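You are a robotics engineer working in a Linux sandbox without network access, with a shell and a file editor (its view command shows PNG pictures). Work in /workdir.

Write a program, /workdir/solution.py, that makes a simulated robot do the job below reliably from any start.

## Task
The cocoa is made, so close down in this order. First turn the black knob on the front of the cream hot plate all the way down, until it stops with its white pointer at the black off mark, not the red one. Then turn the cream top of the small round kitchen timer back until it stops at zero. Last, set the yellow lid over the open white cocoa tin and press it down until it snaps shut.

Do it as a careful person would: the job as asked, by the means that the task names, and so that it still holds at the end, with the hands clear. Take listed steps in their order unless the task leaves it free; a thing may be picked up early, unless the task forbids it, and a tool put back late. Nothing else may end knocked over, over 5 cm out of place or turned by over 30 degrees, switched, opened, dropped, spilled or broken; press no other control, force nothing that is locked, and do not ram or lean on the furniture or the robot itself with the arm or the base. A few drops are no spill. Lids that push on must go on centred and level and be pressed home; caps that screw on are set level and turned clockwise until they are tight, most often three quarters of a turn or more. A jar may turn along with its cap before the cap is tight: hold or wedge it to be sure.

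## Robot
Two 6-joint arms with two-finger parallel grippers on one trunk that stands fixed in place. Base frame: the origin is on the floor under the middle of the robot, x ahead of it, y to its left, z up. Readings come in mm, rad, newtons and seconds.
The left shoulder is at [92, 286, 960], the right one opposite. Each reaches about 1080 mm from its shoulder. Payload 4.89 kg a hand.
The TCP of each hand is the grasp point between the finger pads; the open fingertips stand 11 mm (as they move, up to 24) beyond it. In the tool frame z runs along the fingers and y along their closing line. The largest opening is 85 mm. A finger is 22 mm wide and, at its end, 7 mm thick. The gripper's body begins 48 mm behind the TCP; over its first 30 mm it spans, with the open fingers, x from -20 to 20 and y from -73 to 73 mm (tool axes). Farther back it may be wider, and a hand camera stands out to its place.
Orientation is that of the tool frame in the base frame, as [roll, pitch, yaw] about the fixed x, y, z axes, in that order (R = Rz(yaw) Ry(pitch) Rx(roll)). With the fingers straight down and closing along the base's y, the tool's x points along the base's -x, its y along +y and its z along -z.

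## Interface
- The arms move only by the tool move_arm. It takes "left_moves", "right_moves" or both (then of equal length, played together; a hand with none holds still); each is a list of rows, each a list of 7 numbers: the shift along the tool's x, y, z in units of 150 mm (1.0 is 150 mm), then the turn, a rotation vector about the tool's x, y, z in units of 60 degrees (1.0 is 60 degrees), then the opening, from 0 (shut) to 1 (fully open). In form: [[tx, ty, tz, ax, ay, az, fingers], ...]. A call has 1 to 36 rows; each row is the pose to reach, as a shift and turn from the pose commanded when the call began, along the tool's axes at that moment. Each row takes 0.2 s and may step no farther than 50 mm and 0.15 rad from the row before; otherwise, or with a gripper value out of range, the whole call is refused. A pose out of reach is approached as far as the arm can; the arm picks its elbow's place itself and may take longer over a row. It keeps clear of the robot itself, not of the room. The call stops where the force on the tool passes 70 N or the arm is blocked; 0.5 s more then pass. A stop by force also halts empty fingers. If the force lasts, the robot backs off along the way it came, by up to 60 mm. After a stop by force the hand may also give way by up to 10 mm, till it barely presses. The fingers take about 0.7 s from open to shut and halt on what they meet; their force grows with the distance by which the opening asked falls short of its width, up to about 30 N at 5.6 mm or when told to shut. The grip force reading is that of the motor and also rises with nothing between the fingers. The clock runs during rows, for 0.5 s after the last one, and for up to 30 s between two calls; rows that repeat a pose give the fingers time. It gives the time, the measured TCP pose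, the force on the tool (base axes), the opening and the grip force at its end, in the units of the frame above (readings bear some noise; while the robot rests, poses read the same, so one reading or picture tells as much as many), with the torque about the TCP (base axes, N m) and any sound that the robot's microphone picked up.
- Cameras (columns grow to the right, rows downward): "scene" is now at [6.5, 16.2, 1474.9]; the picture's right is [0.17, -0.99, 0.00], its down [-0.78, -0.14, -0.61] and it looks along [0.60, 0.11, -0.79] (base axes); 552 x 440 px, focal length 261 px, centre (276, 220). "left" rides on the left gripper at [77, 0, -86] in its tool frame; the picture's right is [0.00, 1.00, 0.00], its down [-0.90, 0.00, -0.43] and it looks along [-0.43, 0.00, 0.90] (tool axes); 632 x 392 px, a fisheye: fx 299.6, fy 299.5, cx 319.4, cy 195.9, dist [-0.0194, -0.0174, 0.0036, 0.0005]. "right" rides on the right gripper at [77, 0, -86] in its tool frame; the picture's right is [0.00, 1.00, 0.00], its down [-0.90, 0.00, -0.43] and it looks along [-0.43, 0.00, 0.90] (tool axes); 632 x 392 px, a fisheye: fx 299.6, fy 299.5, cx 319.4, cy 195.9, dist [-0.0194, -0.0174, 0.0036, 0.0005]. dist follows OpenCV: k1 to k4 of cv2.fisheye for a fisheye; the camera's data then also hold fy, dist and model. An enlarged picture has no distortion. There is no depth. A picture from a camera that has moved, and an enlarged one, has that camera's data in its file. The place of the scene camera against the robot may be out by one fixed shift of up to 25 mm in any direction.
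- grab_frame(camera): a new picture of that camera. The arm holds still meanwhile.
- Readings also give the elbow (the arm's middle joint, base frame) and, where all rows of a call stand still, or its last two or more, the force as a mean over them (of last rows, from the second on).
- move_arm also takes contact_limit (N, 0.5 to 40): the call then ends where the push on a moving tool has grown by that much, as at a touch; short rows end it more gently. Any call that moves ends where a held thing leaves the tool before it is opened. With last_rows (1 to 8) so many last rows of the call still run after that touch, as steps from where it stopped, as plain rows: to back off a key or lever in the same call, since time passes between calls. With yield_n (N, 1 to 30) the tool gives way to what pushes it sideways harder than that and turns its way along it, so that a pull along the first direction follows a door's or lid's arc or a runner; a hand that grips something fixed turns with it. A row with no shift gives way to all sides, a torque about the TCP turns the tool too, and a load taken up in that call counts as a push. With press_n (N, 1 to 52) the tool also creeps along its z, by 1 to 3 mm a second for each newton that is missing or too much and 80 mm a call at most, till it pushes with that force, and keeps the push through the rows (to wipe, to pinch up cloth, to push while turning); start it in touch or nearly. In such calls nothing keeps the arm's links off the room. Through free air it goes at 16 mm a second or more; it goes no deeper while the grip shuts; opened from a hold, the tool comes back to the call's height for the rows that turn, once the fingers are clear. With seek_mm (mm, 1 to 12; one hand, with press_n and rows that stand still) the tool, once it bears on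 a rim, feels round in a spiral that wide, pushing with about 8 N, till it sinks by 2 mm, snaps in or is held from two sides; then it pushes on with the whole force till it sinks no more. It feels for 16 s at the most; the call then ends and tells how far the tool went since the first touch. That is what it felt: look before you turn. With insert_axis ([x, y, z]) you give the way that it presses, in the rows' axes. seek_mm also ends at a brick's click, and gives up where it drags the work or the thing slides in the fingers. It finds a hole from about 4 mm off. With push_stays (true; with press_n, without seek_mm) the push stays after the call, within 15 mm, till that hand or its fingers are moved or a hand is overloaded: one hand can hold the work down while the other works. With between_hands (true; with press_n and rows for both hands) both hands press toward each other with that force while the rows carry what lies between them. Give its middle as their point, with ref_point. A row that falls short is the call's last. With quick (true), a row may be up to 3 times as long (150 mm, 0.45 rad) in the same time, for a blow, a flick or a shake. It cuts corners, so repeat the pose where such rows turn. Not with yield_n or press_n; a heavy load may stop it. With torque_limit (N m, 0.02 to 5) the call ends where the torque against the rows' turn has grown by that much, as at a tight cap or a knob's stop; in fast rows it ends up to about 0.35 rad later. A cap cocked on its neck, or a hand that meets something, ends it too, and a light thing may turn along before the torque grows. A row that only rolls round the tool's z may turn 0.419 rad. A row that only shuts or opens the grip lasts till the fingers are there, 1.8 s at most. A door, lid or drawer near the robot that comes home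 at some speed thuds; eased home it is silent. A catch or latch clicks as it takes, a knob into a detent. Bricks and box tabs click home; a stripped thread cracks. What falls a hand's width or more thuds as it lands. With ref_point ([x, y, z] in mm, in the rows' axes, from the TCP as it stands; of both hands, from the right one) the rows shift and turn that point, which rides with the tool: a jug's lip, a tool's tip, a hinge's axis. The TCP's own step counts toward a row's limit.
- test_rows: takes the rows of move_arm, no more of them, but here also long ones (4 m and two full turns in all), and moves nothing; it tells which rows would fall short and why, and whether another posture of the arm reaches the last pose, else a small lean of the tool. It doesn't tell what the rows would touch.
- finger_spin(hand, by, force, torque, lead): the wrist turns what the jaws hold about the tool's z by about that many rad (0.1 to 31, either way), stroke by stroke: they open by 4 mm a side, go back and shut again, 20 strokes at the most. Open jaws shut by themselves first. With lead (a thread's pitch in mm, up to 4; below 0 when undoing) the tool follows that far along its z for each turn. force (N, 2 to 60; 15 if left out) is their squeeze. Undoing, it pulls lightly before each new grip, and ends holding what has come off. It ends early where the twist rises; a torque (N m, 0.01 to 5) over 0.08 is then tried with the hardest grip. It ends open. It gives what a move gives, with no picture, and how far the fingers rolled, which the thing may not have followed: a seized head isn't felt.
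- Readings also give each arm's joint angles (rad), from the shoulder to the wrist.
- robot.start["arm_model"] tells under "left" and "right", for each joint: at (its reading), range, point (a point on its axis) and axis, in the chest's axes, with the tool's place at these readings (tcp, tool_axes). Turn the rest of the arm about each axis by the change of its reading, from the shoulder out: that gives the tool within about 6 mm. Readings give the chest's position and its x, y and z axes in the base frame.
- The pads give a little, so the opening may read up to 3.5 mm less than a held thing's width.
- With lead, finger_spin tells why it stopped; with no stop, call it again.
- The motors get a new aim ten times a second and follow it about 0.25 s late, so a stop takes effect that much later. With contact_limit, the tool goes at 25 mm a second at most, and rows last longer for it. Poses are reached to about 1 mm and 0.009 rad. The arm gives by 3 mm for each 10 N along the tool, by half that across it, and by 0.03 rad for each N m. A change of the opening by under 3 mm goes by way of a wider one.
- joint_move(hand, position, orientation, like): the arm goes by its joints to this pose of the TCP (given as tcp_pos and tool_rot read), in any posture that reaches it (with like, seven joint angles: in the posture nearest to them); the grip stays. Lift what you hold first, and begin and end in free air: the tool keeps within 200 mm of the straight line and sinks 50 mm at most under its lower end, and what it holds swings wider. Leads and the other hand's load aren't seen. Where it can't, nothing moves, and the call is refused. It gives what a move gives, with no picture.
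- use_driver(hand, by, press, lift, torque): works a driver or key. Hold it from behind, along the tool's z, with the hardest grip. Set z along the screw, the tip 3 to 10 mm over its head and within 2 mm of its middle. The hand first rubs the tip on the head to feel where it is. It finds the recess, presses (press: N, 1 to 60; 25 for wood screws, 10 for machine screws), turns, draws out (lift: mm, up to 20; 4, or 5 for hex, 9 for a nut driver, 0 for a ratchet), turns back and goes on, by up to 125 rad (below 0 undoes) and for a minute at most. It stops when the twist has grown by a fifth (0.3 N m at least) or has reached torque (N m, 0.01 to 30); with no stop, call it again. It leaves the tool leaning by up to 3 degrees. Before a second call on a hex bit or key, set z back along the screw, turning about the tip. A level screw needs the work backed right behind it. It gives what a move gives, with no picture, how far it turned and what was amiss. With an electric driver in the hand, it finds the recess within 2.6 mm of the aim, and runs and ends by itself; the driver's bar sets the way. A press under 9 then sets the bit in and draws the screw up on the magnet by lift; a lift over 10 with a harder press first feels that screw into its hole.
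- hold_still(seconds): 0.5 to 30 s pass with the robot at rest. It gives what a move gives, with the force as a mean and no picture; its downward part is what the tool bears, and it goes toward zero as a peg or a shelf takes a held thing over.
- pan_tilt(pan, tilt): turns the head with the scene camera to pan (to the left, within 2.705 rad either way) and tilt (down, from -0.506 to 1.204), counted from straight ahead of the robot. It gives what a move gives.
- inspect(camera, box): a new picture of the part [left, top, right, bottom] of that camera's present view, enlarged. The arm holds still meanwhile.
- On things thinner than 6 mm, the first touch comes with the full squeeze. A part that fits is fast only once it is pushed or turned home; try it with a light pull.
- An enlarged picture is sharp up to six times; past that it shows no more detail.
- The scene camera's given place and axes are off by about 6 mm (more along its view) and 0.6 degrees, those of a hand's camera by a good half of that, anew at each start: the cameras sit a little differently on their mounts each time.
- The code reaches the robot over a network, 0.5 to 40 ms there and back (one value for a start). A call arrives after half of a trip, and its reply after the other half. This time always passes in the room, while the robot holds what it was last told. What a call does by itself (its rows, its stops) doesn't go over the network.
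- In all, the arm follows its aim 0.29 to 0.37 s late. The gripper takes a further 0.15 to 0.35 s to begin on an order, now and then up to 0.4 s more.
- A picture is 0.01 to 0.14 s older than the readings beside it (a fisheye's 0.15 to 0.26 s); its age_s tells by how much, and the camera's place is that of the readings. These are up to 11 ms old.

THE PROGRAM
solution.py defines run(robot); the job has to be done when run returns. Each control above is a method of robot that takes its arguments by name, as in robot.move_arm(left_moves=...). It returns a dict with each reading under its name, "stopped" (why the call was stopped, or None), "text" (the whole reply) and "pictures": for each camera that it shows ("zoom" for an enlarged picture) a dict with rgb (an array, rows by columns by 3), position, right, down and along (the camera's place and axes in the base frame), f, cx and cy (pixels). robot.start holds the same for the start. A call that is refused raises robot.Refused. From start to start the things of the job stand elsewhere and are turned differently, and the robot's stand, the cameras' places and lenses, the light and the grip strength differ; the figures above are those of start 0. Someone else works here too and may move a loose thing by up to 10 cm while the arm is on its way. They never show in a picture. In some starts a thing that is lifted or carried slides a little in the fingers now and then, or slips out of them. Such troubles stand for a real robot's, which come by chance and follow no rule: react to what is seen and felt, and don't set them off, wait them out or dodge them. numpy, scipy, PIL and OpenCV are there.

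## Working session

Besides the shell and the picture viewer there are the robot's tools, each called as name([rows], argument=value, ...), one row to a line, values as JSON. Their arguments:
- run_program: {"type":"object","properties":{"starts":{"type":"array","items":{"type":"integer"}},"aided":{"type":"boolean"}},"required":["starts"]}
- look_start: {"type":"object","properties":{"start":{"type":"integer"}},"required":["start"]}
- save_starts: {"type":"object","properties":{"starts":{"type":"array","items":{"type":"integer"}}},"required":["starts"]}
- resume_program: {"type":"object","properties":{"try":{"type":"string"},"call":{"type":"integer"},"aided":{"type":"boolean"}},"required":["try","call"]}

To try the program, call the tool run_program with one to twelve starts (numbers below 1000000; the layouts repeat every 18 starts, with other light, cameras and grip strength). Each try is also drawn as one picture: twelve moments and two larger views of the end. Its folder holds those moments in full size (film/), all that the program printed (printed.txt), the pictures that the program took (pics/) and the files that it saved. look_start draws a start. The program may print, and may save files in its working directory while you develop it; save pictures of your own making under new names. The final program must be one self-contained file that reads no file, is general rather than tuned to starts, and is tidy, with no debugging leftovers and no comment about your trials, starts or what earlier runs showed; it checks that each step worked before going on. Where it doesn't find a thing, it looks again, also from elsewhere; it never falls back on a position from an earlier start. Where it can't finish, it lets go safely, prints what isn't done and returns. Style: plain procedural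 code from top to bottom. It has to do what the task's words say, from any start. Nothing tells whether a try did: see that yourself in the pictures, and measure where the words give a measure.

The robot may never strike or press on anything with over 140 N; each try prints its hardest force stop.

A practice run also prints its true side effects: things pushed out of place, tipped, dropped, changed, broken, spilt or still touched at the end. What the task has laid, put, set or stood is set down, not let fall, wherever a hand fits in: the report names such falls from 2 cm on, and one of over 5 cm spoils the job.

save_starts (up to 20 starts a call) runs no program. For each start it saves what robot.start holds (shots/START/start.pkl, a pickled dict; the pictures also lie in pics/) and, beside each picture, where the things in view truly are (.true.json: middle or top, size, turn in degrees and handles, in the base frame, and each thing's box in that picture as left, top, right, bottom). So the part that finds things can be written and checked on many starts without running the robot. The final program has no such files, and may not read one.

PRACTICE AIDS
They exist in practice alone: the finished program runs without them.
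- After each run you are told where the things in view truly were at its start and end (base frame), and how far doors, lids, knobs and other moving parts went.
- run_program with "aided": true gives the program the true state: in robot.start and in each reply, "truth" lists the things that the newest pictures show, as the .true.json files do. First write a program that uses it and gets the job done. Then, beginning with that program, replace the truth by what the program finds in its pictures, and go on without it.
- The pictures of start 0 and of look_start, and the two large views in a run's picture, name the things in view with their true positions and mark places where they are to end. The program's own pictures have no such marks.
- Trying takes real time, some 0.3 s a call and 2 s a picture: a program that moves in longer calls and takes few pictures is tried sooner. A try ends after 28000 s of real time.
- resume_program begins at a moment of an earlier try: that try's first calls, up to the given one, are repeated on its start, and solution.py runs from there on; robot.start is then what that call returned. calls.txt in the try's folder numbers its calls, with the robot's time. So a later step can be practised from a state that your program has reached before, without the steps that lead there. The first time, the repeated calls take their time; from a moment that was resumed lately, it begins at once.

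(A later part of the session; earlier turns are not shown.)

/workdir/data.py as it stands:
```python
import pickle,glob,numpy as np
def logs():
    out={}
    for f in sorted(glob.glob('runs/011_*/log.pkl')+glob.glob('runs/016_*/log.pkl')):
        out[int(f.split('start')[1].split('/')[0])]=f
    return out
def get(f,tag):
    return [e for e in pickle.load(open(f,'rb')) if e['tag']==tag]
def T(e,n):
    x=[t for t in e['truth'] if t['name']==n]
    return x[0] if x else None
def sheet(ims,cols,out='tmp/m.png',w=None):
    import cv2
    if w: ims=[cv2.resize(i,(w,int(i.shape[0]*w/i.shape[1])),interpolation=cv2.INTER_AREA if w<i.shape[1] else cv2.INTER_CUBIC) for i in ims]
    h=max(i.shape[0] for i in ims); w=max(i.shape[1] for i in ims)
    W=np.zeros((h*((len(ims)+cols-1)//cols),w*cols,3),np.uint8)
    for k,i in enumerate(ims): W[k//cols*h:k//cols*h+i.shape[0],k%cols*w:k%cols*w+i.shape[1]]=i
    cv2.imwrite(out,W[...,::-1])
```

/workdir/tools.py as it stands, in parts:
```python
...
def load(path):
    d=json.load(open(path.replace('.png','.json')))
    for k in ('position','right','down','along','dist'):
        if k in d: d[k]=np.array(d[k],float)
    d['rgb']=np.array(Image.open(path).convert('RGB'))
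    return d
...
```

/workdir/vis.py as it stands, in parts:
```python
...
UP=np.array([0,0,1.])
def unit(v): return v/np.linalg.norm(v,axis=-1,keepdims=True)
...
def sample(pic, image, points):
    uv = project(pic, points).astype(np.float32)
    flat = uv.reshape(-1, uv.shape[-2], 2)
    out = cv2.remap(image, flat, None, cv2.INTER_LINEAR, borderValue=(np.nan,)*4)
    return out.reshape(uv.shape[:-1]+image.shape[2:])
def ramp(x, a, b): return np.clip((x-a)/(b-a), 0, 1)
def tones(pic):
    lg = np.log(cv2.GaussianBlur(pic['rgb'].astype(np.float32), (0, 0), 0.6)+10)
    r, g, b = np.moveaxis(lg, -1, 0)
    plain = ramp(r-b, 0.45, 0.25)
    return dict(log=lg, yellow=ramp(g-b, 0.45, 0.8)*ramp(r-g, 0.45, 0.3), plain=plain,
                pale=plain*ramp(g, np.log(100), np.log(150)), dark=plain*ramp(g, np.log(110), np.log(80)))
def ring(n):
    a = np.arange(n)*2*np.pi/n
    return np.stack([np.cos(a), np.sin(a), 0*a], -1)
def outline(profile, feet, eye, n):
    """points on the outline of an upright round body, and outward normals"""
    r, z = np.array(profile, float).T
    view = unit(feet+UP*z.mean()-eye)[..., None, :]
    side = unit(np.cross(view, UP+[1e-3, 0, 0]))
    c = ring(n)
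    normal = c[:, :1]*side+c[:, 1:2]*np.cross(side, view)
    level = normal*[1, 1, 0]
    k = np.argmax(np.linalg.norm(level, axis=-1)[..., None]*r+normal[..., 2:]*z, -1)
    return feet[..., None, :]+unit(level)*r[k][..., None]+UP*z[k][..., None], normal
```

View /workdir/tmp/m.png

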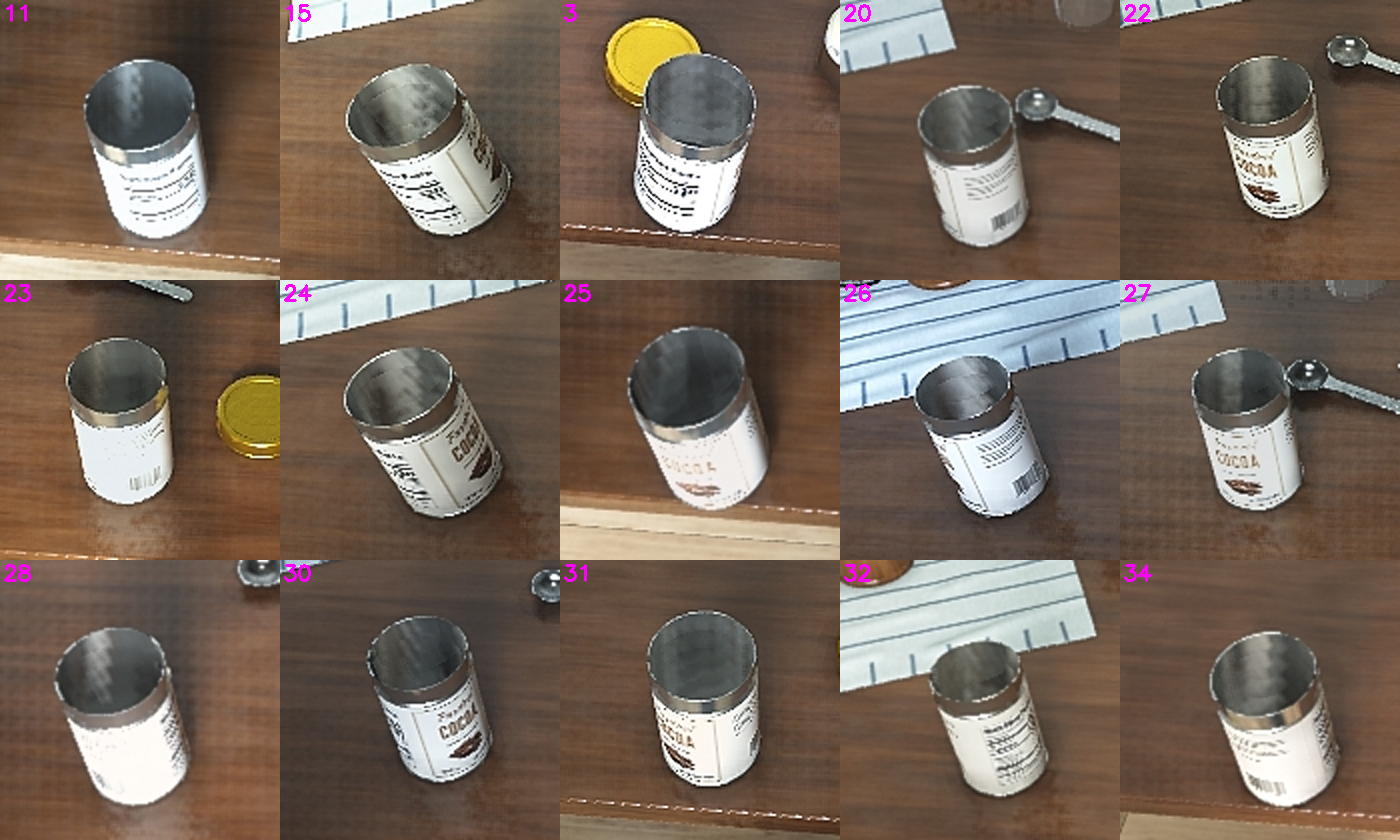

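```bash
cd /workdir && cat > c1.py <<'E'
from vis import *
import pickle,time,sys
D=pickle.load(open('tmp/D.pkl','rb'))
SH=dict(lid=[(40,3),(40,18)],timer=[(31,34),(31,48),(27,57),(19,62)],tin=[(39,3),(39,108)],plate=[(55,64)])
def score(pic,kind,feet):
    t=tones(pic); eye=pic['position']
    P,N=outline(SH[kind],feet,eye,24)
    mid=P.mean(-2,keepdims=True)
    inner=np.concatenate([mid+(P-mid)*s for s in (0.3,0.6,0.85)],-2)
    S=lambda k,Q: np.nan_to_num(sample(pic,t[k],Q))
    B=lambda Q: S('log',Q)[...,2]
    if kind=='lid': return S('yellow',inner).mean(-1)-S('yellow',P+N*8).mean(-1)
    if kind=='timer':
        g=B(inner); top=np.median(g,-1)[:,None]
        return (S('plain',inner).mean(-1)-2*g.std(-1))*ramp(top-B(P+N*7),0.05,0.4).mean(-1)**3
    if kind=='plate':
        case=S('log',P+N*22)[...,1]; disc=S('log',inner)[...,1]
        return (S('plain',P+N*22)*ramp(case-disc.mean(-1,keepdims=True),0.3,0.8)).mean(-1)**2*(S('plain',inner).mean(-1)-disc.std(-1))
    if kind=='tin':
        front=unit((eye-feet)*[1,1,0])[:,None]; side=np.cross(front,UP)
        def wall(angles,heights,r=39):
            a,z=[m.ravel()[:,None] for m in np.meshgrid(np.radians(angles),heights)]
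            return feet[:,None]+r*(np.cos(a)*front+np.sin(a)*side)+UP*z
        A=[-55,-25,0,25,55]; H=[15,35,55,75,95]
        label=B(wall(A,H)); white=np.percentile(label,65,axis=-1)[:,None]
        sc=ramp(label-white,-0.6,-0.2).mean(-1)*S('plain',feet[:,None]+ring(12)*22+UP*126).mean(-1)*S('plain',wall(A,H)).mean(-1)
        for Q in (wall(A,[120]),wall(A,[0],50),wall([-90],H,48),wall([90],H,48)):
            sc=sc*(0.2+0.8*ramp(white-B(Q),0.1,0.5).mean(-1))
        return sc
x,y=np.meshgrid(np.arange(280,1250,6.),np.arange(-550,700,6.5))
feet=np.stack([x.ravel(),y.ravel(),0*x.ravel()+740],-1)
tags=sys.argv[1].split(',')
for s,d in D.items():
    out=f'{s:3d}'
    tr=d['scene']['true']
    for kind,name in (('timer','dial'),('tin','cocoa tin')):
        sc=np.max([score(d[t]['pic'],kind,feet) for t in tags],0)
        c=np.array(tr[name]['centre'][:2]); dist=np.linalg.norm(feet[:,:2]-c,axis=1)
        i=np.argmax(np.where(dist<60,sc,-9)); j=np.argmax(np.where(dist>=80,sc,-9))
        out+=f' | {kind} {sc[i]:.2f} e{dist[i]:3.0f} o {sc[j]:.2f} {feet[j,0]:4.0f},{feet[j,1]:4.0f}'
    print(out)
E
time python c1.py scene; time python c1.py wideL,wideR,wideF
```

```text
 11 | timer 0.66 e 11 o 0.49  388, 165 | tin 0.95 e  5 o 0.74  838,  74
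 15 | timer 0.76 e 17 o 0.51  910, 139 | tin 0.70 e 14 o 0.63  784, 126
  3 | timer 0.84 e 10 o 0.48  382, -43 | tin 0.91 e  8 o 0.71  850,  42
 20 | timer 0.83 e 36 o 0.42  580, 243 | tin 0.82 e 28 o 0.67  862,  87
 22 | timer 0.77 e  6 o 0.44 1036,  87 | tin 0.85 e  9 o 0.62  904,  74
 23 | timer 0.67 e 32 o 0.63  490, 146 | tin 0.93 e 19 o 0.63  886, 106
 24 | timer 0.80 e 14 o 0.47  904, 146 | tin 0.71 e 14 o 0.61  784, 132
 25 | timer 0.74 e  3 o 0.47  334, 204 | tin 0.75 e  4 o 0.73  802,  87
 26 | timer 0.77 e 14 o 0.46  598, 425 | tin 0.79 e 21 o 0.71  880,  80
 27 | timer 0.75 e 14 o 0.41 1168, 236 | tin 0.89 e 22 o 0.71  886,  94
 28 | timer 0.73 e 15 o 0.71  412, 236 | tin 0.81 e 22 o 0.72  790,  54
 30 | timer 0.68 e  3 o 0.42  970,  94 | tin 0.75 e  9 o 0.73  850,  80
 31 | timer 0.77 e  4 o 0.45  406, 100 | tin 0.80 e  7 o 0.68  856,  28
 32 | timer 0.75 e 28 o 0.39 1150, 210 | tin 0.85 e 11 o 0.61  874,  74
 34 | timer 0.79 e 25 o 0.64  424, 224 | tin 0.79 e 17 o 0.64  874, 120
 11 | timer 0.75 e 11 o 0.52  982,-128 | tin 0.96 e  5 o 0.66  838,  74
 15 | timer 0.76 e 17 o 0.49  910, 139 | tin 0.70 e 17 o 0.55  778, 126
  3 | timer 0.88 e 10 o 0.48  388, -50 | tin 0.89 e 10 o 0.65  844,  42
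 20 | timer 0.88 e 36 o 0.45  568, 224 | tin 0.84 e 22 o 0.58  862,  87
 22 | timer 0.77 e  6 o 0.45 1180, 210 | tin 0.88 e  9 o 0.56  898,  74
 23 | timer 0.73 e 32 o 0.79 1156, 243 | tin 0.92 e 19 o 0.63  886, 106
 24 | timer 0.83 e 20 o 0.52  904, 146 | tin 0.72 e  7 o 0.52  784, 132
 25 | timer 0.77 e  3 o 0.50  340, 204 | tin 0.73 e 13 o 0.67  802,  87
 26 | timer 0.81 e 14 o 0.80 1162, 224 | tin 0.79 e 21 o 0.69  880,  80
 27 | timer 0.83 e 19 o 0.75 1156, 230 | tin 0.92 e 17 o 0.66  886,  94
 28 | timer 0.80 e 15 o 0.62  412, 230 | tin 0.94 e 23 o 0.67  790,  48
 30 | timer 0.74 e  3 o 0.44  970,  94 | tin 0.71 e  8 o 0.65  844,  80
 31 | timer 0.85 e  4 o 0.43  982,  42 | tin 0.89 e  2 o 0.64  856,  28
 32 | timer 0.76 e 28 o 0.62 1150, 210 | tin 0.87 e 19 o 0.58  868,  74
 34 | timer 0.86 e 25 o 0.63  418, 224 | tin 0.80 e 21 o 0.61  874, 120
real	0m9.131s
user	0m8.180s
sys	0m1.424s

real	0m27.339s
user	0m25.113s
sys	0m3.697s
```

```bash
cd /workdir && python - <<'E'
import re
s=open('c1.py').read()
s=s.replace("""        return (S('plain',inner).mean(-1)-2*g.std(-1))*ramp(top-B(P+N*7),0.05,0.4).mean(-1)**3
""","""        apart=ramp(top-B(P+N*7),0.05,0.4)
        below=ramp(top-B(feet[:,None]+unit((eye-feet)*[1,1,0])[:,None]*31+UP*np.array([5,12,19.])[:,None]),0.2,0.7).mean(-1)
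        return (S('plain',inner).mean(-1)-2*g.std(-1))*apart.mean(-1)**3*below
""")
s=s.replace("""        sc=ramp(label-white,-0.6,-0.2).mean(-1)*S('plain',feet[:,None]+ring(12)*22+UP*126).mean(-1)*S('plain',wall(A,H)).mean(-1)
        for Q in (wall(A,[120]),wall(A,[0],50),wall([-90],H,48),wall([90],H,48)):""","""        mouth=feet[:,None]+ring(12)*28+UP*126
        sc=ramp(label-white,-0.8,-0.3).mean(-1)*S('plain',mouth).mean(-1)*S('plain',wall(A,H)).mean(-1)
        sc=sc*(ramp(B(wall([-60],H,36))-B(wall([-90],H,48)),0.1,0.5)*ramp(B(wall([60],H,36))-B(wall([90],H,48)),0.1,0.5)).mean(-1)
        for Q in (wall(A,[120]),wall(A,[0],50)):""")
open('c1.py','w').write(s)
E
time python c1.py scene
```

```text
 11 | timer 0.66 e 11 o 0.49  388, 165 | tin 0.97 e  5 o 0.42  844,  80
 15 | timer 0.76 e 17 o 0.51  910, 139 | tin 0.33 e 13 o 0.35 1006, 406
  3 | timer 0.84 e 10 o 0.48  382, -43 | tin 0.94 e  8 o 0.35  856,  48
 20 | timer 0.83 e 36 o 0.40  568, 230 | tin 0.93 e 28 o 0.29  868,  94
 22 | timer 0.77 e  6 o 0.44 1036,  87 | tin 0.90 e  9 o 0.27  904,  74
 23 | timer 0.67 e 32 o 0.63  490, 146 | tin 0.93 e 19 o 0.27 1096, 373
 24 | timer 0.80 e 14 o 0.47  904, 146 | tin 0.41 e  7 o 0.32 1012, 418
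 25 | timer 0.74 e  3 o 0.44 1084, 230 | tin 0.78 e  4 o 0.41  808,  94
 26 | timer 0.77 e 14 o 0.44 1006,  94 | tin 0.87 e 21 o 0.41 1042, 100
 27 | timer 0.75 e 14 o 0.41 1168, 236 | tin 0.94 e 22 o 0.32  892, 100
 28 | timer 0.73 e 15 o 0.71  412, 236 | tin 0.87 e 22 o 0.47  790,  54
 30 | timer 0.68 e  3 o 0.42  970,  94 | tin 0.80 e  8 o 0.32  880, 191
 31 | timer 0.77 e  4 o 0.45  406, 100 | tin 0.89 e  2 o 0.33 1078, 308
 32 | timer 0.75 e 28 o 0.39 1150, 210 | tin 0.92 e 25 o 0.32  874,  80
 34 | timer 0.79 e 25 o 0.64  424, 224 | tin 0.80 e 26 o 0.35  880, 126
real	0m10.653s
user	0m9.352s
sys	0m1.719s
```

```bash
cd /workdir && python - <<'E'
s=open('c1.py').read()
a=s.index("        mouth=feet[:,None]+ring(12)*28"); b=s.index("            sc=sc*(0.2+0.8")
s=s[:a]+"""        mouth=lambda r: feet[:,None]+ring(12)*r+UP*126
        sc=ramp(label-white,-0.8,-0.3).mean(-1)*S('plain',mouth(28)).mean(-1)*S('plain',wall(A,H)).mean(-1)
        sc=sc*ramp(np.linalg.norm(S('log',mouth(30))-S('log',mouth(48)),axis=-1),0.1,0.35).mean(-1)**2
        sc=sc*ramp(white[:,0]-np.median(B(mouth(28)),-1),-0.1,0.2)
        for Q in (wall(A,[120]),wall(A,[0],50),wall([-90],H,48),wall([90],H,48)):
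"""+s[b:]
open('c1.py','w').write(s)
E
time python c1.py scene
```

```text
 11 | timer 0.66 e 11 o 0.49  388, 165 | tin 0.95 e  5 o 0.40  844,  68
 15 | timer 0.76 e 17 o 0.51  910, 139 | tin 0.58 e  8 o 0.26  964, 146
  3 | timer 0.84 e 10 o 0.48  382, -43 | tin 0.84 e  8 o 0.32  850,  35
 20 | timer 0.83 e 36 o 0.40  568, 230 | tin 0.63 e 34 o 0.29  862,  80
 22 | timer 0.77 e  6 o 0.44 1036,  87 | tin 0.58 e  9 o 0.30  910,  68
 23 | timer 0.67 e 32 o 0.63  490, 146 | tin 0.92 e 19 o 0.30 1036, 126
 24 | timer 0.80 e 14 o 0.47  904, 146 | tin 0.58 e 14 o 0.17  958,-160
 25 | timer 0.74 e  3 o 0.44 1084, 230 | tin 0.76 e  4 o 0.24  820,  94
 26 | timer 0.77 e 14 o 0.44 1006,  94 | tin 0.68 e 21 o 0.31  886,  74
 27 | timer 0.75 e 14 o 0.41 1168, 236 | tin 0.57 e 19 o 0.42  886,  87
 28 | timer 0.73 e 15 o 0.71  412, 236 | tin 0.62 e 15 o 0.31  790,  42
 30 | timer 0.68 e  3 o 0.42  970,  94 | tin 0.35 e  9 o 0.30  856,  74
 31 | timer 0.77 e  4 o 0.45  406, 100 | tin 0.80 e  2 o 0.25  856,  28
 32 | timer 0.75 e 28 o 0.39 1150, 210 | tin 0.54 e 28 o 0.25  868,  74
 34 | timer 0.79 e 25 o 0.64  424, 224 | tin 0.58 e 26 o 0.32  874, 120
real	0m11.976s
user	0m10.439s
sys	0m1.752s
```

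```bash
cd /workdir && python - <<'E'
from vis import *
from data import *
D=pickle.load(open('tmp/D.pkl','rb'))
def ortho(p,c,half=55,n=300):
    g=np.linspace(-half,half,n); a,b=np.meshgrid(g,g)
    r=unit(p['right']*[1,1,0]); d=np.cross(r,UP)
    P=c+a[...,None]*r+b[...,None]*d
    return np.nan_to_num(sample(p,p['rgb'].astype(np.float32),P)).astype(np.uint8)
ims=[]
for s in (11,3,20,25,28,32):
    d=D[s]
    for tag,name,dz in (('tinA','cocoa tin',63),('held2','cocoa tin',63),('lidC','lid',9),('lidD','lid',9),('held2','lid',9),('timC','dial',0)):
        ims.append(ortho(d[tag]['pic'],np.array(d[tag]['true'][name]['centre'])+[0,0,dz]))
sheet(ims,6)
E
```

```text
(no output)
```

View /workdir/tmp/m.png

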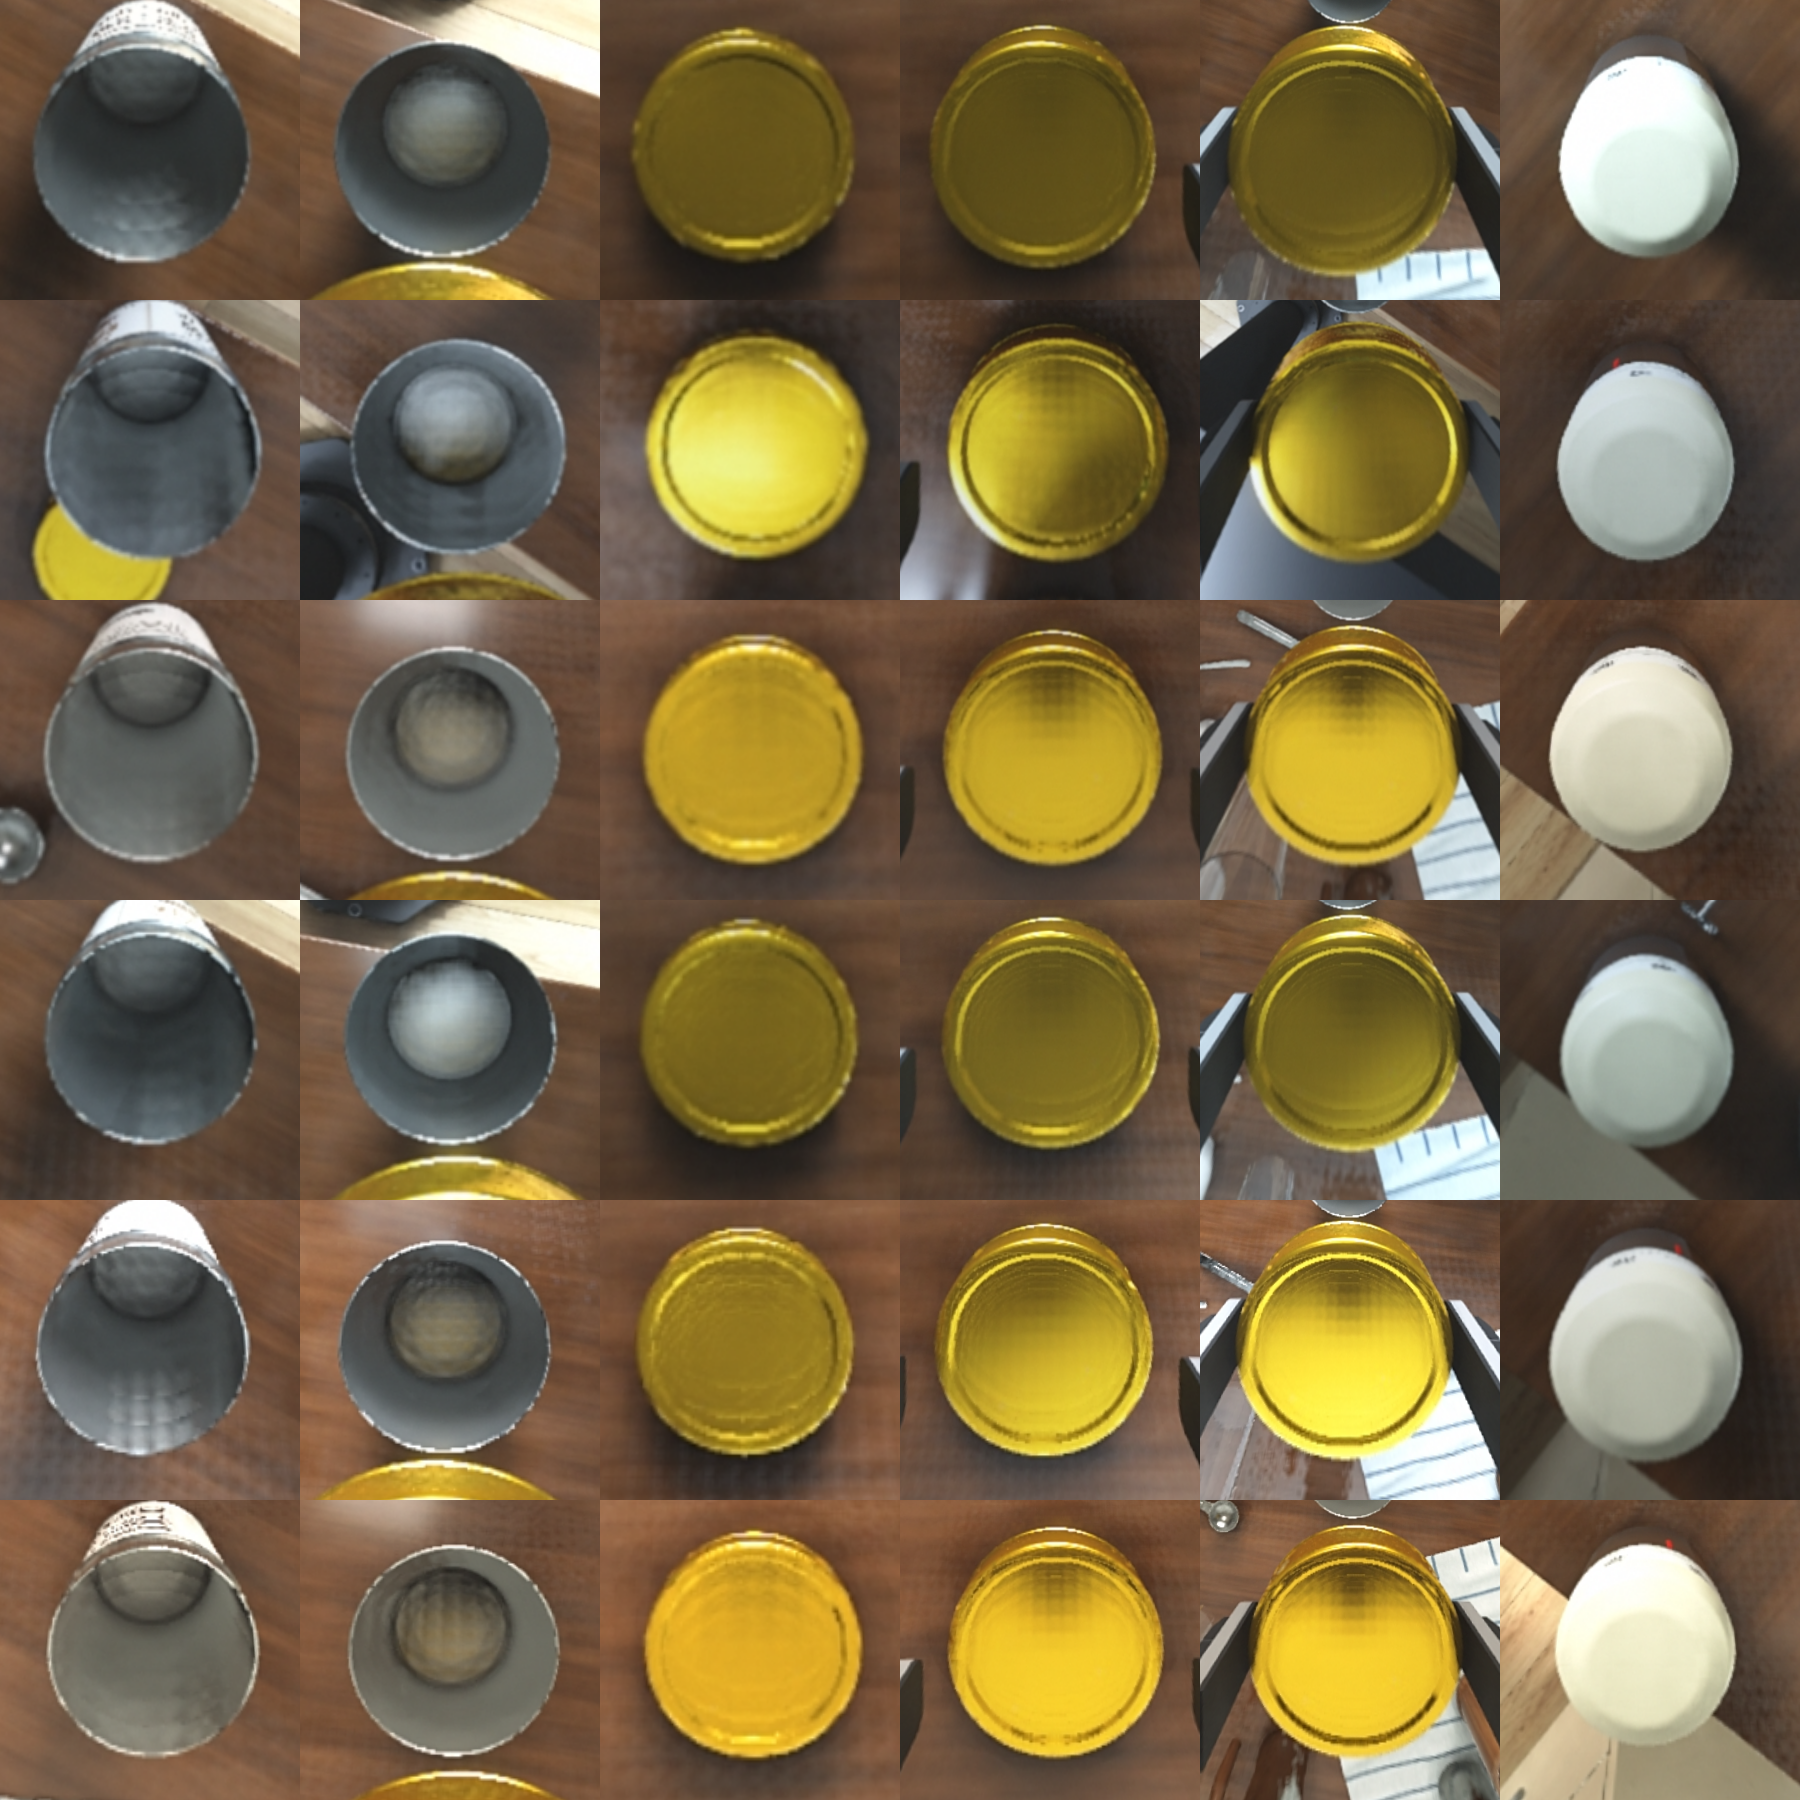

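```bash
cd /workdir && python - <<'E'
s=open('vis.py').read()
s=s[:s.index('def outline')]+'''def dot(a, b): return np.sum(a*b, -1, keepdims=True)
def outline(body, feet, eye, n, axis=UP):
    r, h = np.array(body, float).T
    feet = feet[..., None, :]
    view = unit(feet+axis*h.mean()-eye)
    side = unit(np.cross(view, axis+[1e-3, 1e-3, 0]))
    across = ring(n)[:, :1]*side+ring(n)[:, 1:2]*np.cross(side, view)
    normal = across
    for _ in range(3):
        rise = dot(normal, axis)
        level = normal-rise*axis
        k = np.argmax(np.sqrt(dot(level, level))*r+rise*h, -1)[..., None]
        points = feet+unit(level)*r[k]+axis*h[k]
        normal = unit(across-view*dot(across, points-eye)/dot(view, points-eye))
    return points, normal
from scipy.ndimage import gaussian_filter1d
def edges(pic, kind, body, foot, axis, reach):
    points, normals = outline(body, foot, pic['position'], 90, axis)
    steps = np.arange(-reach-2, reach+2.01, 0.1)
    lg = np.log(pic['rgb'].astype(np.float32)+10)
    mix, order = EDGE[kind]
    values = np.nan_to_num(sample(pic, lg@np.float32(mix), points[:, None]+normals[:, None]*steps[:, None]))
    fall = -gaussian_filter1d(values, 5, order=order)[:, 20:-20]*10**order
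    return points, normals, steps[20:-20][fall.argmax(1)], fall.max(1)
EDGE = dict(lid=([0, 1, -1], 1), timer=([0, 0, 1], 1), tin=([0, 0, 1], 2), knob=([-1, 0, 0], 1))
def fit(pic, kind, body, foot, axis=UP, tilt=False, dbg=None):
    for reach in (6, 4, 2.5, 1.5):
        points, normals, offsets, strength = edges(pic, kind, body, foot, axis, reach)
        seen = strength > 0.05
        rows = np.hstack([normals, np.cross(points-foot, normals)])[seen]
        ease = np.array([0.02]*3+[3 if tilt else 1e3]*3)
        x = least_squares(lambda x: np.r_[rows@x-offsets[seen], ease*x], np.zeros(6), loss='soft_l1' if reach>3 else 'cauchy', f_scale=0.4).x
        foot, axis = foot+x[:3], Rotation.from_rotvec(x[3:]).apply(axis)
    res = offsets[seen]-rows@x
    if dbg is not None: dbg.update(points=points, normals=normals, offsets=offsets, strength=strength)
    return foot, axis, np.sum(np.abs(res) < 0.6)/len(seen)
'''
open('vis.py','w').write(s)
E
cat > c2.py <<'E'
from vis import *
import pickle,time,sys
np.set_printoptions(precision=1,suppress=True,linewidth=220)
D=pickle.load(open('tmp/D.pkl','rb'))
B=dict(lid=[(40.5,0.5),(40.5,15),(39,18)],timer=[(31,34),(31,44),(27,55),(19,62)],tin=[(38.3,126)])
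NM=dict(lid=('lid',9),timer=('dial',48),tin=('cocoa tin',63))
for kind,tags in (('lid',['lidA','lidB','lidC','lidD','held2']),('tin',['tinA','tinB','held2']),('timer',['timA','timB','timC'])):
    for tag in tags:
        R=[];O=[]
        for s,d in D.items():
            e=d[tag]; c=np.array(e['true'][NM[kind][0]]['centre'])-[0,0,NM[kind][1]]
            dbg={}
            f,a,q=fit(e['pic'],kind,B[kind],c,dbg=dbg)
            p=e['pic']; v=unit(c+UP*np.mean([h for r,h in B[kind]])-p['position']); r=unit(np.cross(v,UP)); u=np.cross(r,v)
            R.append([(f-c)@r,(f-c)@u,(f-c)@v,q*100,np.median(dbg['strength'])*100]); O.append(dbg['offsets'])
        R=np.array(R); print(kind,tag,'mean',R.mean(0),'sd',R.std(0),'minq',R[:,3].min().round()); print('    ',np.median(O,0)[::4])
E
time python c2.py
```

```text
lid lidA mean [ 0.1 -0.3 11.4 58.2 31.3] sd [ 2.   2.6  7.7 11.8  5.5] minq 43.0
     [-0.1  0.2  0.3  0.1 -0.2 -0.6 -1.1  0.4  1.5  1.   0.2 -0.1  0.  -0.1 -0.1 -0.3 -0.1  0.4 -0.3  0.   0.9 -1.1 -0.4]
lid lidB mean [ 0.7  0.4 -1.  69.2 25.3] sd [2.4 2.1 3.3 6.9 3.2] minq 58.0
     [-0.4  0.3  0.4  0.5  0.   0.  -0.2 -0.3 -0.2 -0.2  0.   0.1  0.3  1.   0.2 -0.2 -0.6 -0.2 -0.3  0.   1.2 -0.7 -0.5]
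lid lidC mean [ 1.3  0.7 -0.9 74.3 26.1] sd [2.5 2.4 7.2 9.8 4.1] minq 52.0
     [ 0.  -0.3  0.   0.3  0.1 -0.1 -0.1  0.   0.1  0.3  0.   0.1  0.3  0.9 -0.4 -0.1 -0.1 -0.2 -0.1 -0.2  0.2  0.5 -0.1]
lid lidD mean [ 0.8 -0.1  0.8 64.1 35.6] sd [2.8 2.1 5.8 7.7 4.4] minq 47.0
     [-0.4 -0.2  0.2  0.1  0.2  1.2  1.2  0.  -0.1  0.  -0.1 -0.1 -0.4 -0.1  0.3  0.2 -1.4 -1.5  0.4  0.1  0.2 -0.5 -0.5]
lid held2 mean [ 0.7 -0.4 -0.8 80.7 41.1] sd [2.5 1.8 3.8 4.3 5.2] minq 72.0
     [ 0.   0.3  0.1  0.   0.   0.   0.   0.   0.   0.  -0.4  0.4  0.2 -0.1  0.   0.  -1.4 -1.5  0.2  0.   0.1 -0.7  0.2]
tin tinA mean [ 1.2 -0.  -0.2 93.3 58.9] sd [ 2.2  2.1  3.8  3.2 11.9] minq 87.0
     [ 0.   0.1  0.1  0.   0.   0.  -0.2 -0.3 -0.3  0.1  0.1  0.   0.   0.2  0.   0.   0.1  0.  -0.1 -0.3 -0.1 -0.1  0. ]
tin tinB mean [ 1.2 -0.6 -0.7 94.  62.7] sd [ 2.4  1.8  3.7  2.6 11.8] minq 89.0
     [ 0.   0.   0.   0.1  0.1  0.1  0.  -0.1  0.   0.  -0.1  0.   0.1  0.3  0.1 -0.2  0.   0.  -0.1  0.   0.  -0.1  0. ]
tin held2 mean [ 0.9 -0.4 -0.4 96.4 68.8] sd [ 2.3  2.6  3.3  2.6 15.7] minq 90.0
     [ 0.   0.   0.1  0.1  0.1  0.  -0.1 -0.1  0.  -0.2  0.   0.   0.1  0.   0.1  0.   0.   0.1  0.  -0.1  0.   0.   0. ]
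timer timA mean [  0.6   1.2 -10.2  89.1  62.6] sd [1.5 1.9 5.7 3.1 6.6] minq 83.0
     [ 0.1  0.5  0.9  0.4 -0.1 -0.2 -0.3 -0.2  0.1  0.7  0.4  0.1 -0.2 -0.2  0.   0.1  0.2  0.1 -0.2 -0.3  0.1 -0.3 -0.1]
timer timB mean [  1.1   1.  -10.2  88.5  67. ] sd [0.9 2.  5.7 4.4 7. ] minq 74.0
     [ 0.   0.3  0.7  0.2 -0.3 -0.4 -0.2 -0.1  0.3  1.   0.6  0.2 -0.2 -0.4 -0.2 -0.1  0.1  0.3  0.2  0.   0.  -0.3 -0.1]
timer timC mean [ 0.9  1.3 -7.4 89.  76.1] sd [0.9 2.  5.6 4.5 7.2] minq 74.0
     [ 0.2  0.8  0.2  0.  -0.2 -0.2 -0.1  0.   0.1  0.3  1.   0.4 -0.2 -0.4 -0.3 -0.1  0.1  0.5  0.3  0.  -0.1 -0.3 -0.1]
real	0m3.695s
user	0m2.865s
sys	0m0.932s
```

```bash
cd /workdir && cat > c3.py <<'E'
from vis import *
from data import sheet
import pickle
D=pickle.load(open('tmp/D.pkl','rb'))
body=[(40.5,0.5),(40.5,15),(39,18)]
ims=[]
for s in (11,3,25,32,23):
  for tag in ('lidA','lidD','held2'):
    e=D[s][tag]; p=e['pic']; c=np.array(e['true']['lid']['centre'])-[0,0,9]
    f,a,q=fit(p,'lid',body,c)
    P,N=outline(body,f,p['position'],580)
    st=np.arange(-9,6,0.125)
    v=np.nan_to_num(sample(p,p['rgb'].astype(np.float32),P[None]+N[None]*st[:,None,None]))
    lg=np.log(v+10); y=ramp(lg[...,1]-lg[...,2],0.2,1.2)*255
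    im=np.vstack([v,np.dstack([y]*3)]).astype(np.uint8); im[72,::8]=[255,0,0]; im[192,::8]=[255,0,0]
    ims.append(np.pad(im,((0,6),(0,6),(0,0))))
sheet(ims,3)
E
python c3.py
```

```text
(no output)
```

View /workdir/tmp/m.png

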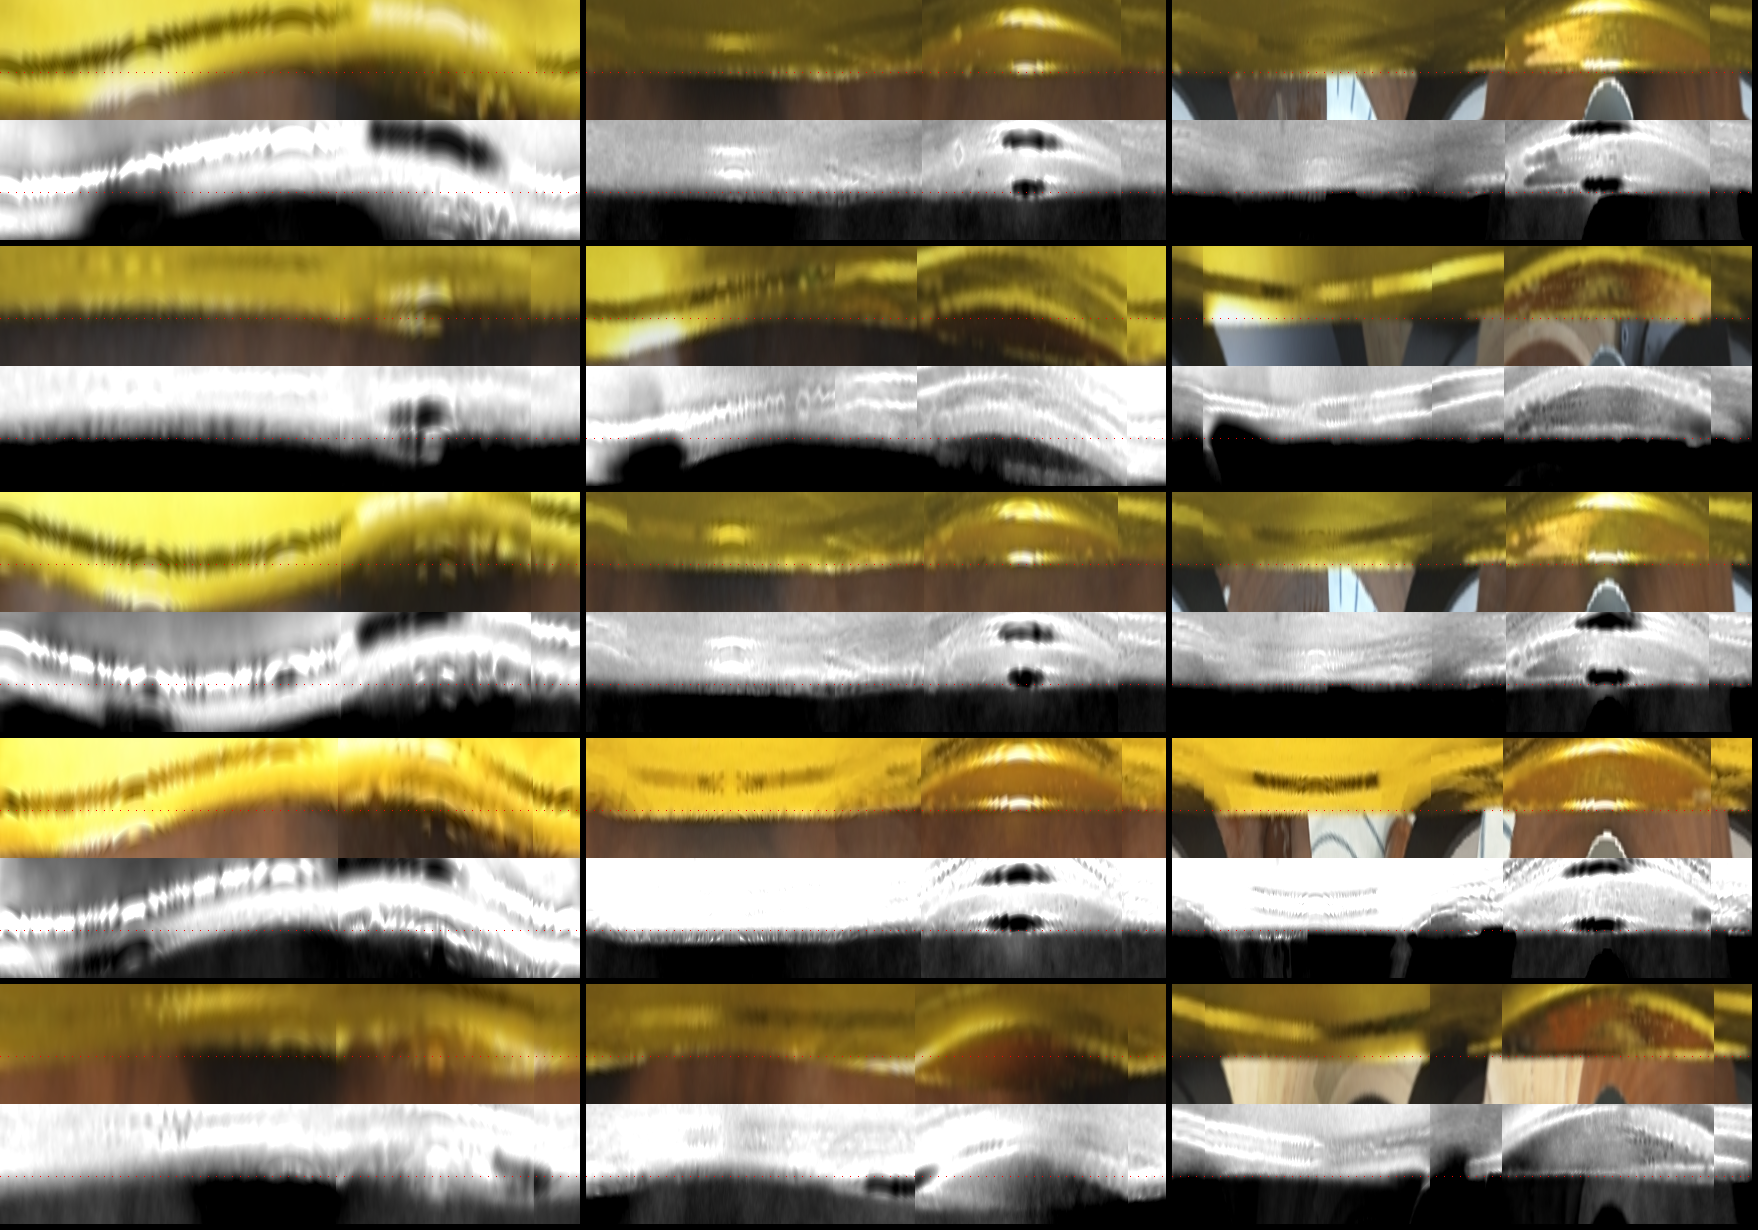

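```bash
cd /workdir && python - <<'E'
s=open('vis.py').read()
a=s.index('def edges'); b=s.index('def fit')
s=s[:a]+'''def edge_image(pic, kind):
    r, g, b = np.moveaxis(pic['rgb'].astype(np.float32)+10, -1, 0)
    if kind == 'lid':
        return ramp((g-0.4*r-0.6*b)/g, 0.03, 0.25)
    return -np.log(r) if kind == 'knob' else np.log(b)
def edges(pic, kind, body, foot, axis, reach):
    points, normals = outline(body, foot, pic['position'], 90, axis)
    steps = np.arange(-reach-4, reach+4.01, 0.1)
    values = np.nan_to_num(sample(pic, edge_image(pic, kind), points[:, None]+normals[:, None]*steps[:, None]))
    order = 2 if kind == 'tin' else 1
    blur = 5 if kind == 'tin' else max(5, 2.5*reach)
    fall = -gaussian_filter1d(values, blur, order=order)[:, 40:-40]*10**order
    return points, normals, steps[40:-40][fall.argmax(1)], fall.max(1)
'''+s[b:]
open('vis.py','w').write(s)
E
sed -i 's/lid=\[(40.5,0.5),(40.5,15),(39,18)\]/lid=[(41,1),(40.5,14),(39,17.5)]/; s/timer=\[(31,34),(31,44),(27,55),(19,62)\]/timer=[(31,34),(31,42),(30.3,48),(27.5,55),(20,62)]/' c2.py; python c2.py
```

```text
lid lidA mean [ 2.   1.  -3.1 77.4 44.8] sd [2.3 1.7 2.9 4.8 2.9] minq 71.0
     [ 0.1 -0.1 -0.   0.1 -1.5 -1.5 -0.5 -0.   0.1 -0.  -0.  -0.   0.2 -0.1 -0.7 -0.3 -0.1 -0.1 -0.3 -0.   0.2  0.5  0.3]
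lid lidB mean [ 1.5  0.  -6.  75.  43.2] sd [2.4 2.1 3.6 4.6 3.1] minq 66.0
     [ 0.3  0.3  0.1  0.1 -0.  -0.3 -0.3 -0.2 -0.1  0.1  0.3  0.2  0.3  0.2 -0.9 -1.5 -1.5  0.1 -0.1 -0.3  0.4  0.2 -1.5]
lid lidC mean [ 1.1  0.9 -4.8 78.8 43.3] sd [ 2.4  2.2  4.8 10.7  4.2] minq 47.0
     [-0.3 -0.2 -0.   0.3  0.2 -0.  -0.   0.1  0.2 -0.  -0.  -0.2 -0.1  0.1 -0.   0.5  1.2 -0.6  1.3  0.3 -0.   0.1 -0.2]
lid lidD mean [ 0.7  0.9 -1.6 82.7 55. ] sd [ 2.6  2.   5.1 12.3  3.9] minq 46.0
     [-0.2  0.1  0.2  0.1  0.1 -0.  -0.  -0.  -0.  -0.   0.3 -0.  -0.2 -0.4 -0.   0.2  0.3 -1.3  0.6  0.2 -0.  -0.3 -0.2]
lid held2 mean [ 0.7  0.4 -1.7 88.9 56.8] sd [2.5 1.8 3.7 3.7 5.6] minq 80.0
     [ 0.2  0.1 -0.1 -0.  -0.   0.1  0.1 -0.1 -0.1 -0.1 -0.3  0.3  0.3 -0.2 -0.  -0.  -0.  -1.3  0.2 -0.  -0.1 -0.2  0.2]
tin tinA mean [ 1.2 -0.  -0.2 93.3 58.9] sd [ 2.2  2.1  3.8  3.2 11.9] minq 87.0
     [-0.   0.1  0.1 -0.  -0.  -0.  -0.2 -0.3 -0.3  0.1  0.1 -0.  -0.   0.2 -0.  -0.   0.1 -0.  -0.1 -0.3 -0.1 -0.1 -0. ]
tin tinB mean [ 1.2 -0.6 -0.7 94.  62.7] sd [ 2.4  1.8  3.7  2.6 11.8] minq 89.0
     [-0.  -0.  -0.   0.1  0.1  0.1 -0.  -0.1 -0.  -0.  -0.1 -0.   0.1  0.3  0.1 -0.2 -0.  -0.  -0.1 -0.  -0.  -0.1 -0. ]
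tin held2 mean [ 0.9 -0.4 -0.4 96.4 68.8] sd [ 2.3  2.6  3.3  2.6 15.7] minq 90.0
     [-0.  -0.   0.1  0.1  0.1 -0.  -0.1 -0.1 -0.  -0.2 -0.  -0.   0.1 -0.   0.1 -0.  -0.   0.1 -0.  -0.1 -0.  -0.  -0. ]
timer timA mean [ 0.6  1.  -9.3 93.8 62.6] sd [1.5 1.9 5.7 3.2 6.3] minq 87.0
     [ 0.4  0.4  0.6  0.3 -0.3 -0.3 -0.4 -0.3 -0.   0.4  0.4  0.4 -0.2 -0.2 -0.   0.1  0.1 -0.  -0.2 -0.3  0.1 -0.3  0.1]
timer timB mean [ 1.1  0.7 -9.3 94.1 66.9] sd [0.9 2.  5.7 5.5 6.8] minq 77.0
     [ 0.4  0.3  0.4  0.1 -0.4 -0.4 -0.3 -0.2  0.2  0.6  0.6  0.4 -0.  -0.3 -0.2 -0.1  0.1  0.3  0.2 -0.1 -0.  -0.2 -0. ]
timer timC mean [ 0.9  1.1 -6.6 92.7 75.6] sd [0.9 2.  5.7 5.1 7.1] minq 78.0
     [ 0.5  0.6  0.1 -0.  -0.2 -0.2 -0.1 -0.   0.1  0.1  0.7  0.6 -0.1 -0.4 -0.3 -0.2 -0.   0.4  0.3 -0.  -0.1 -0.2  0.2]
```

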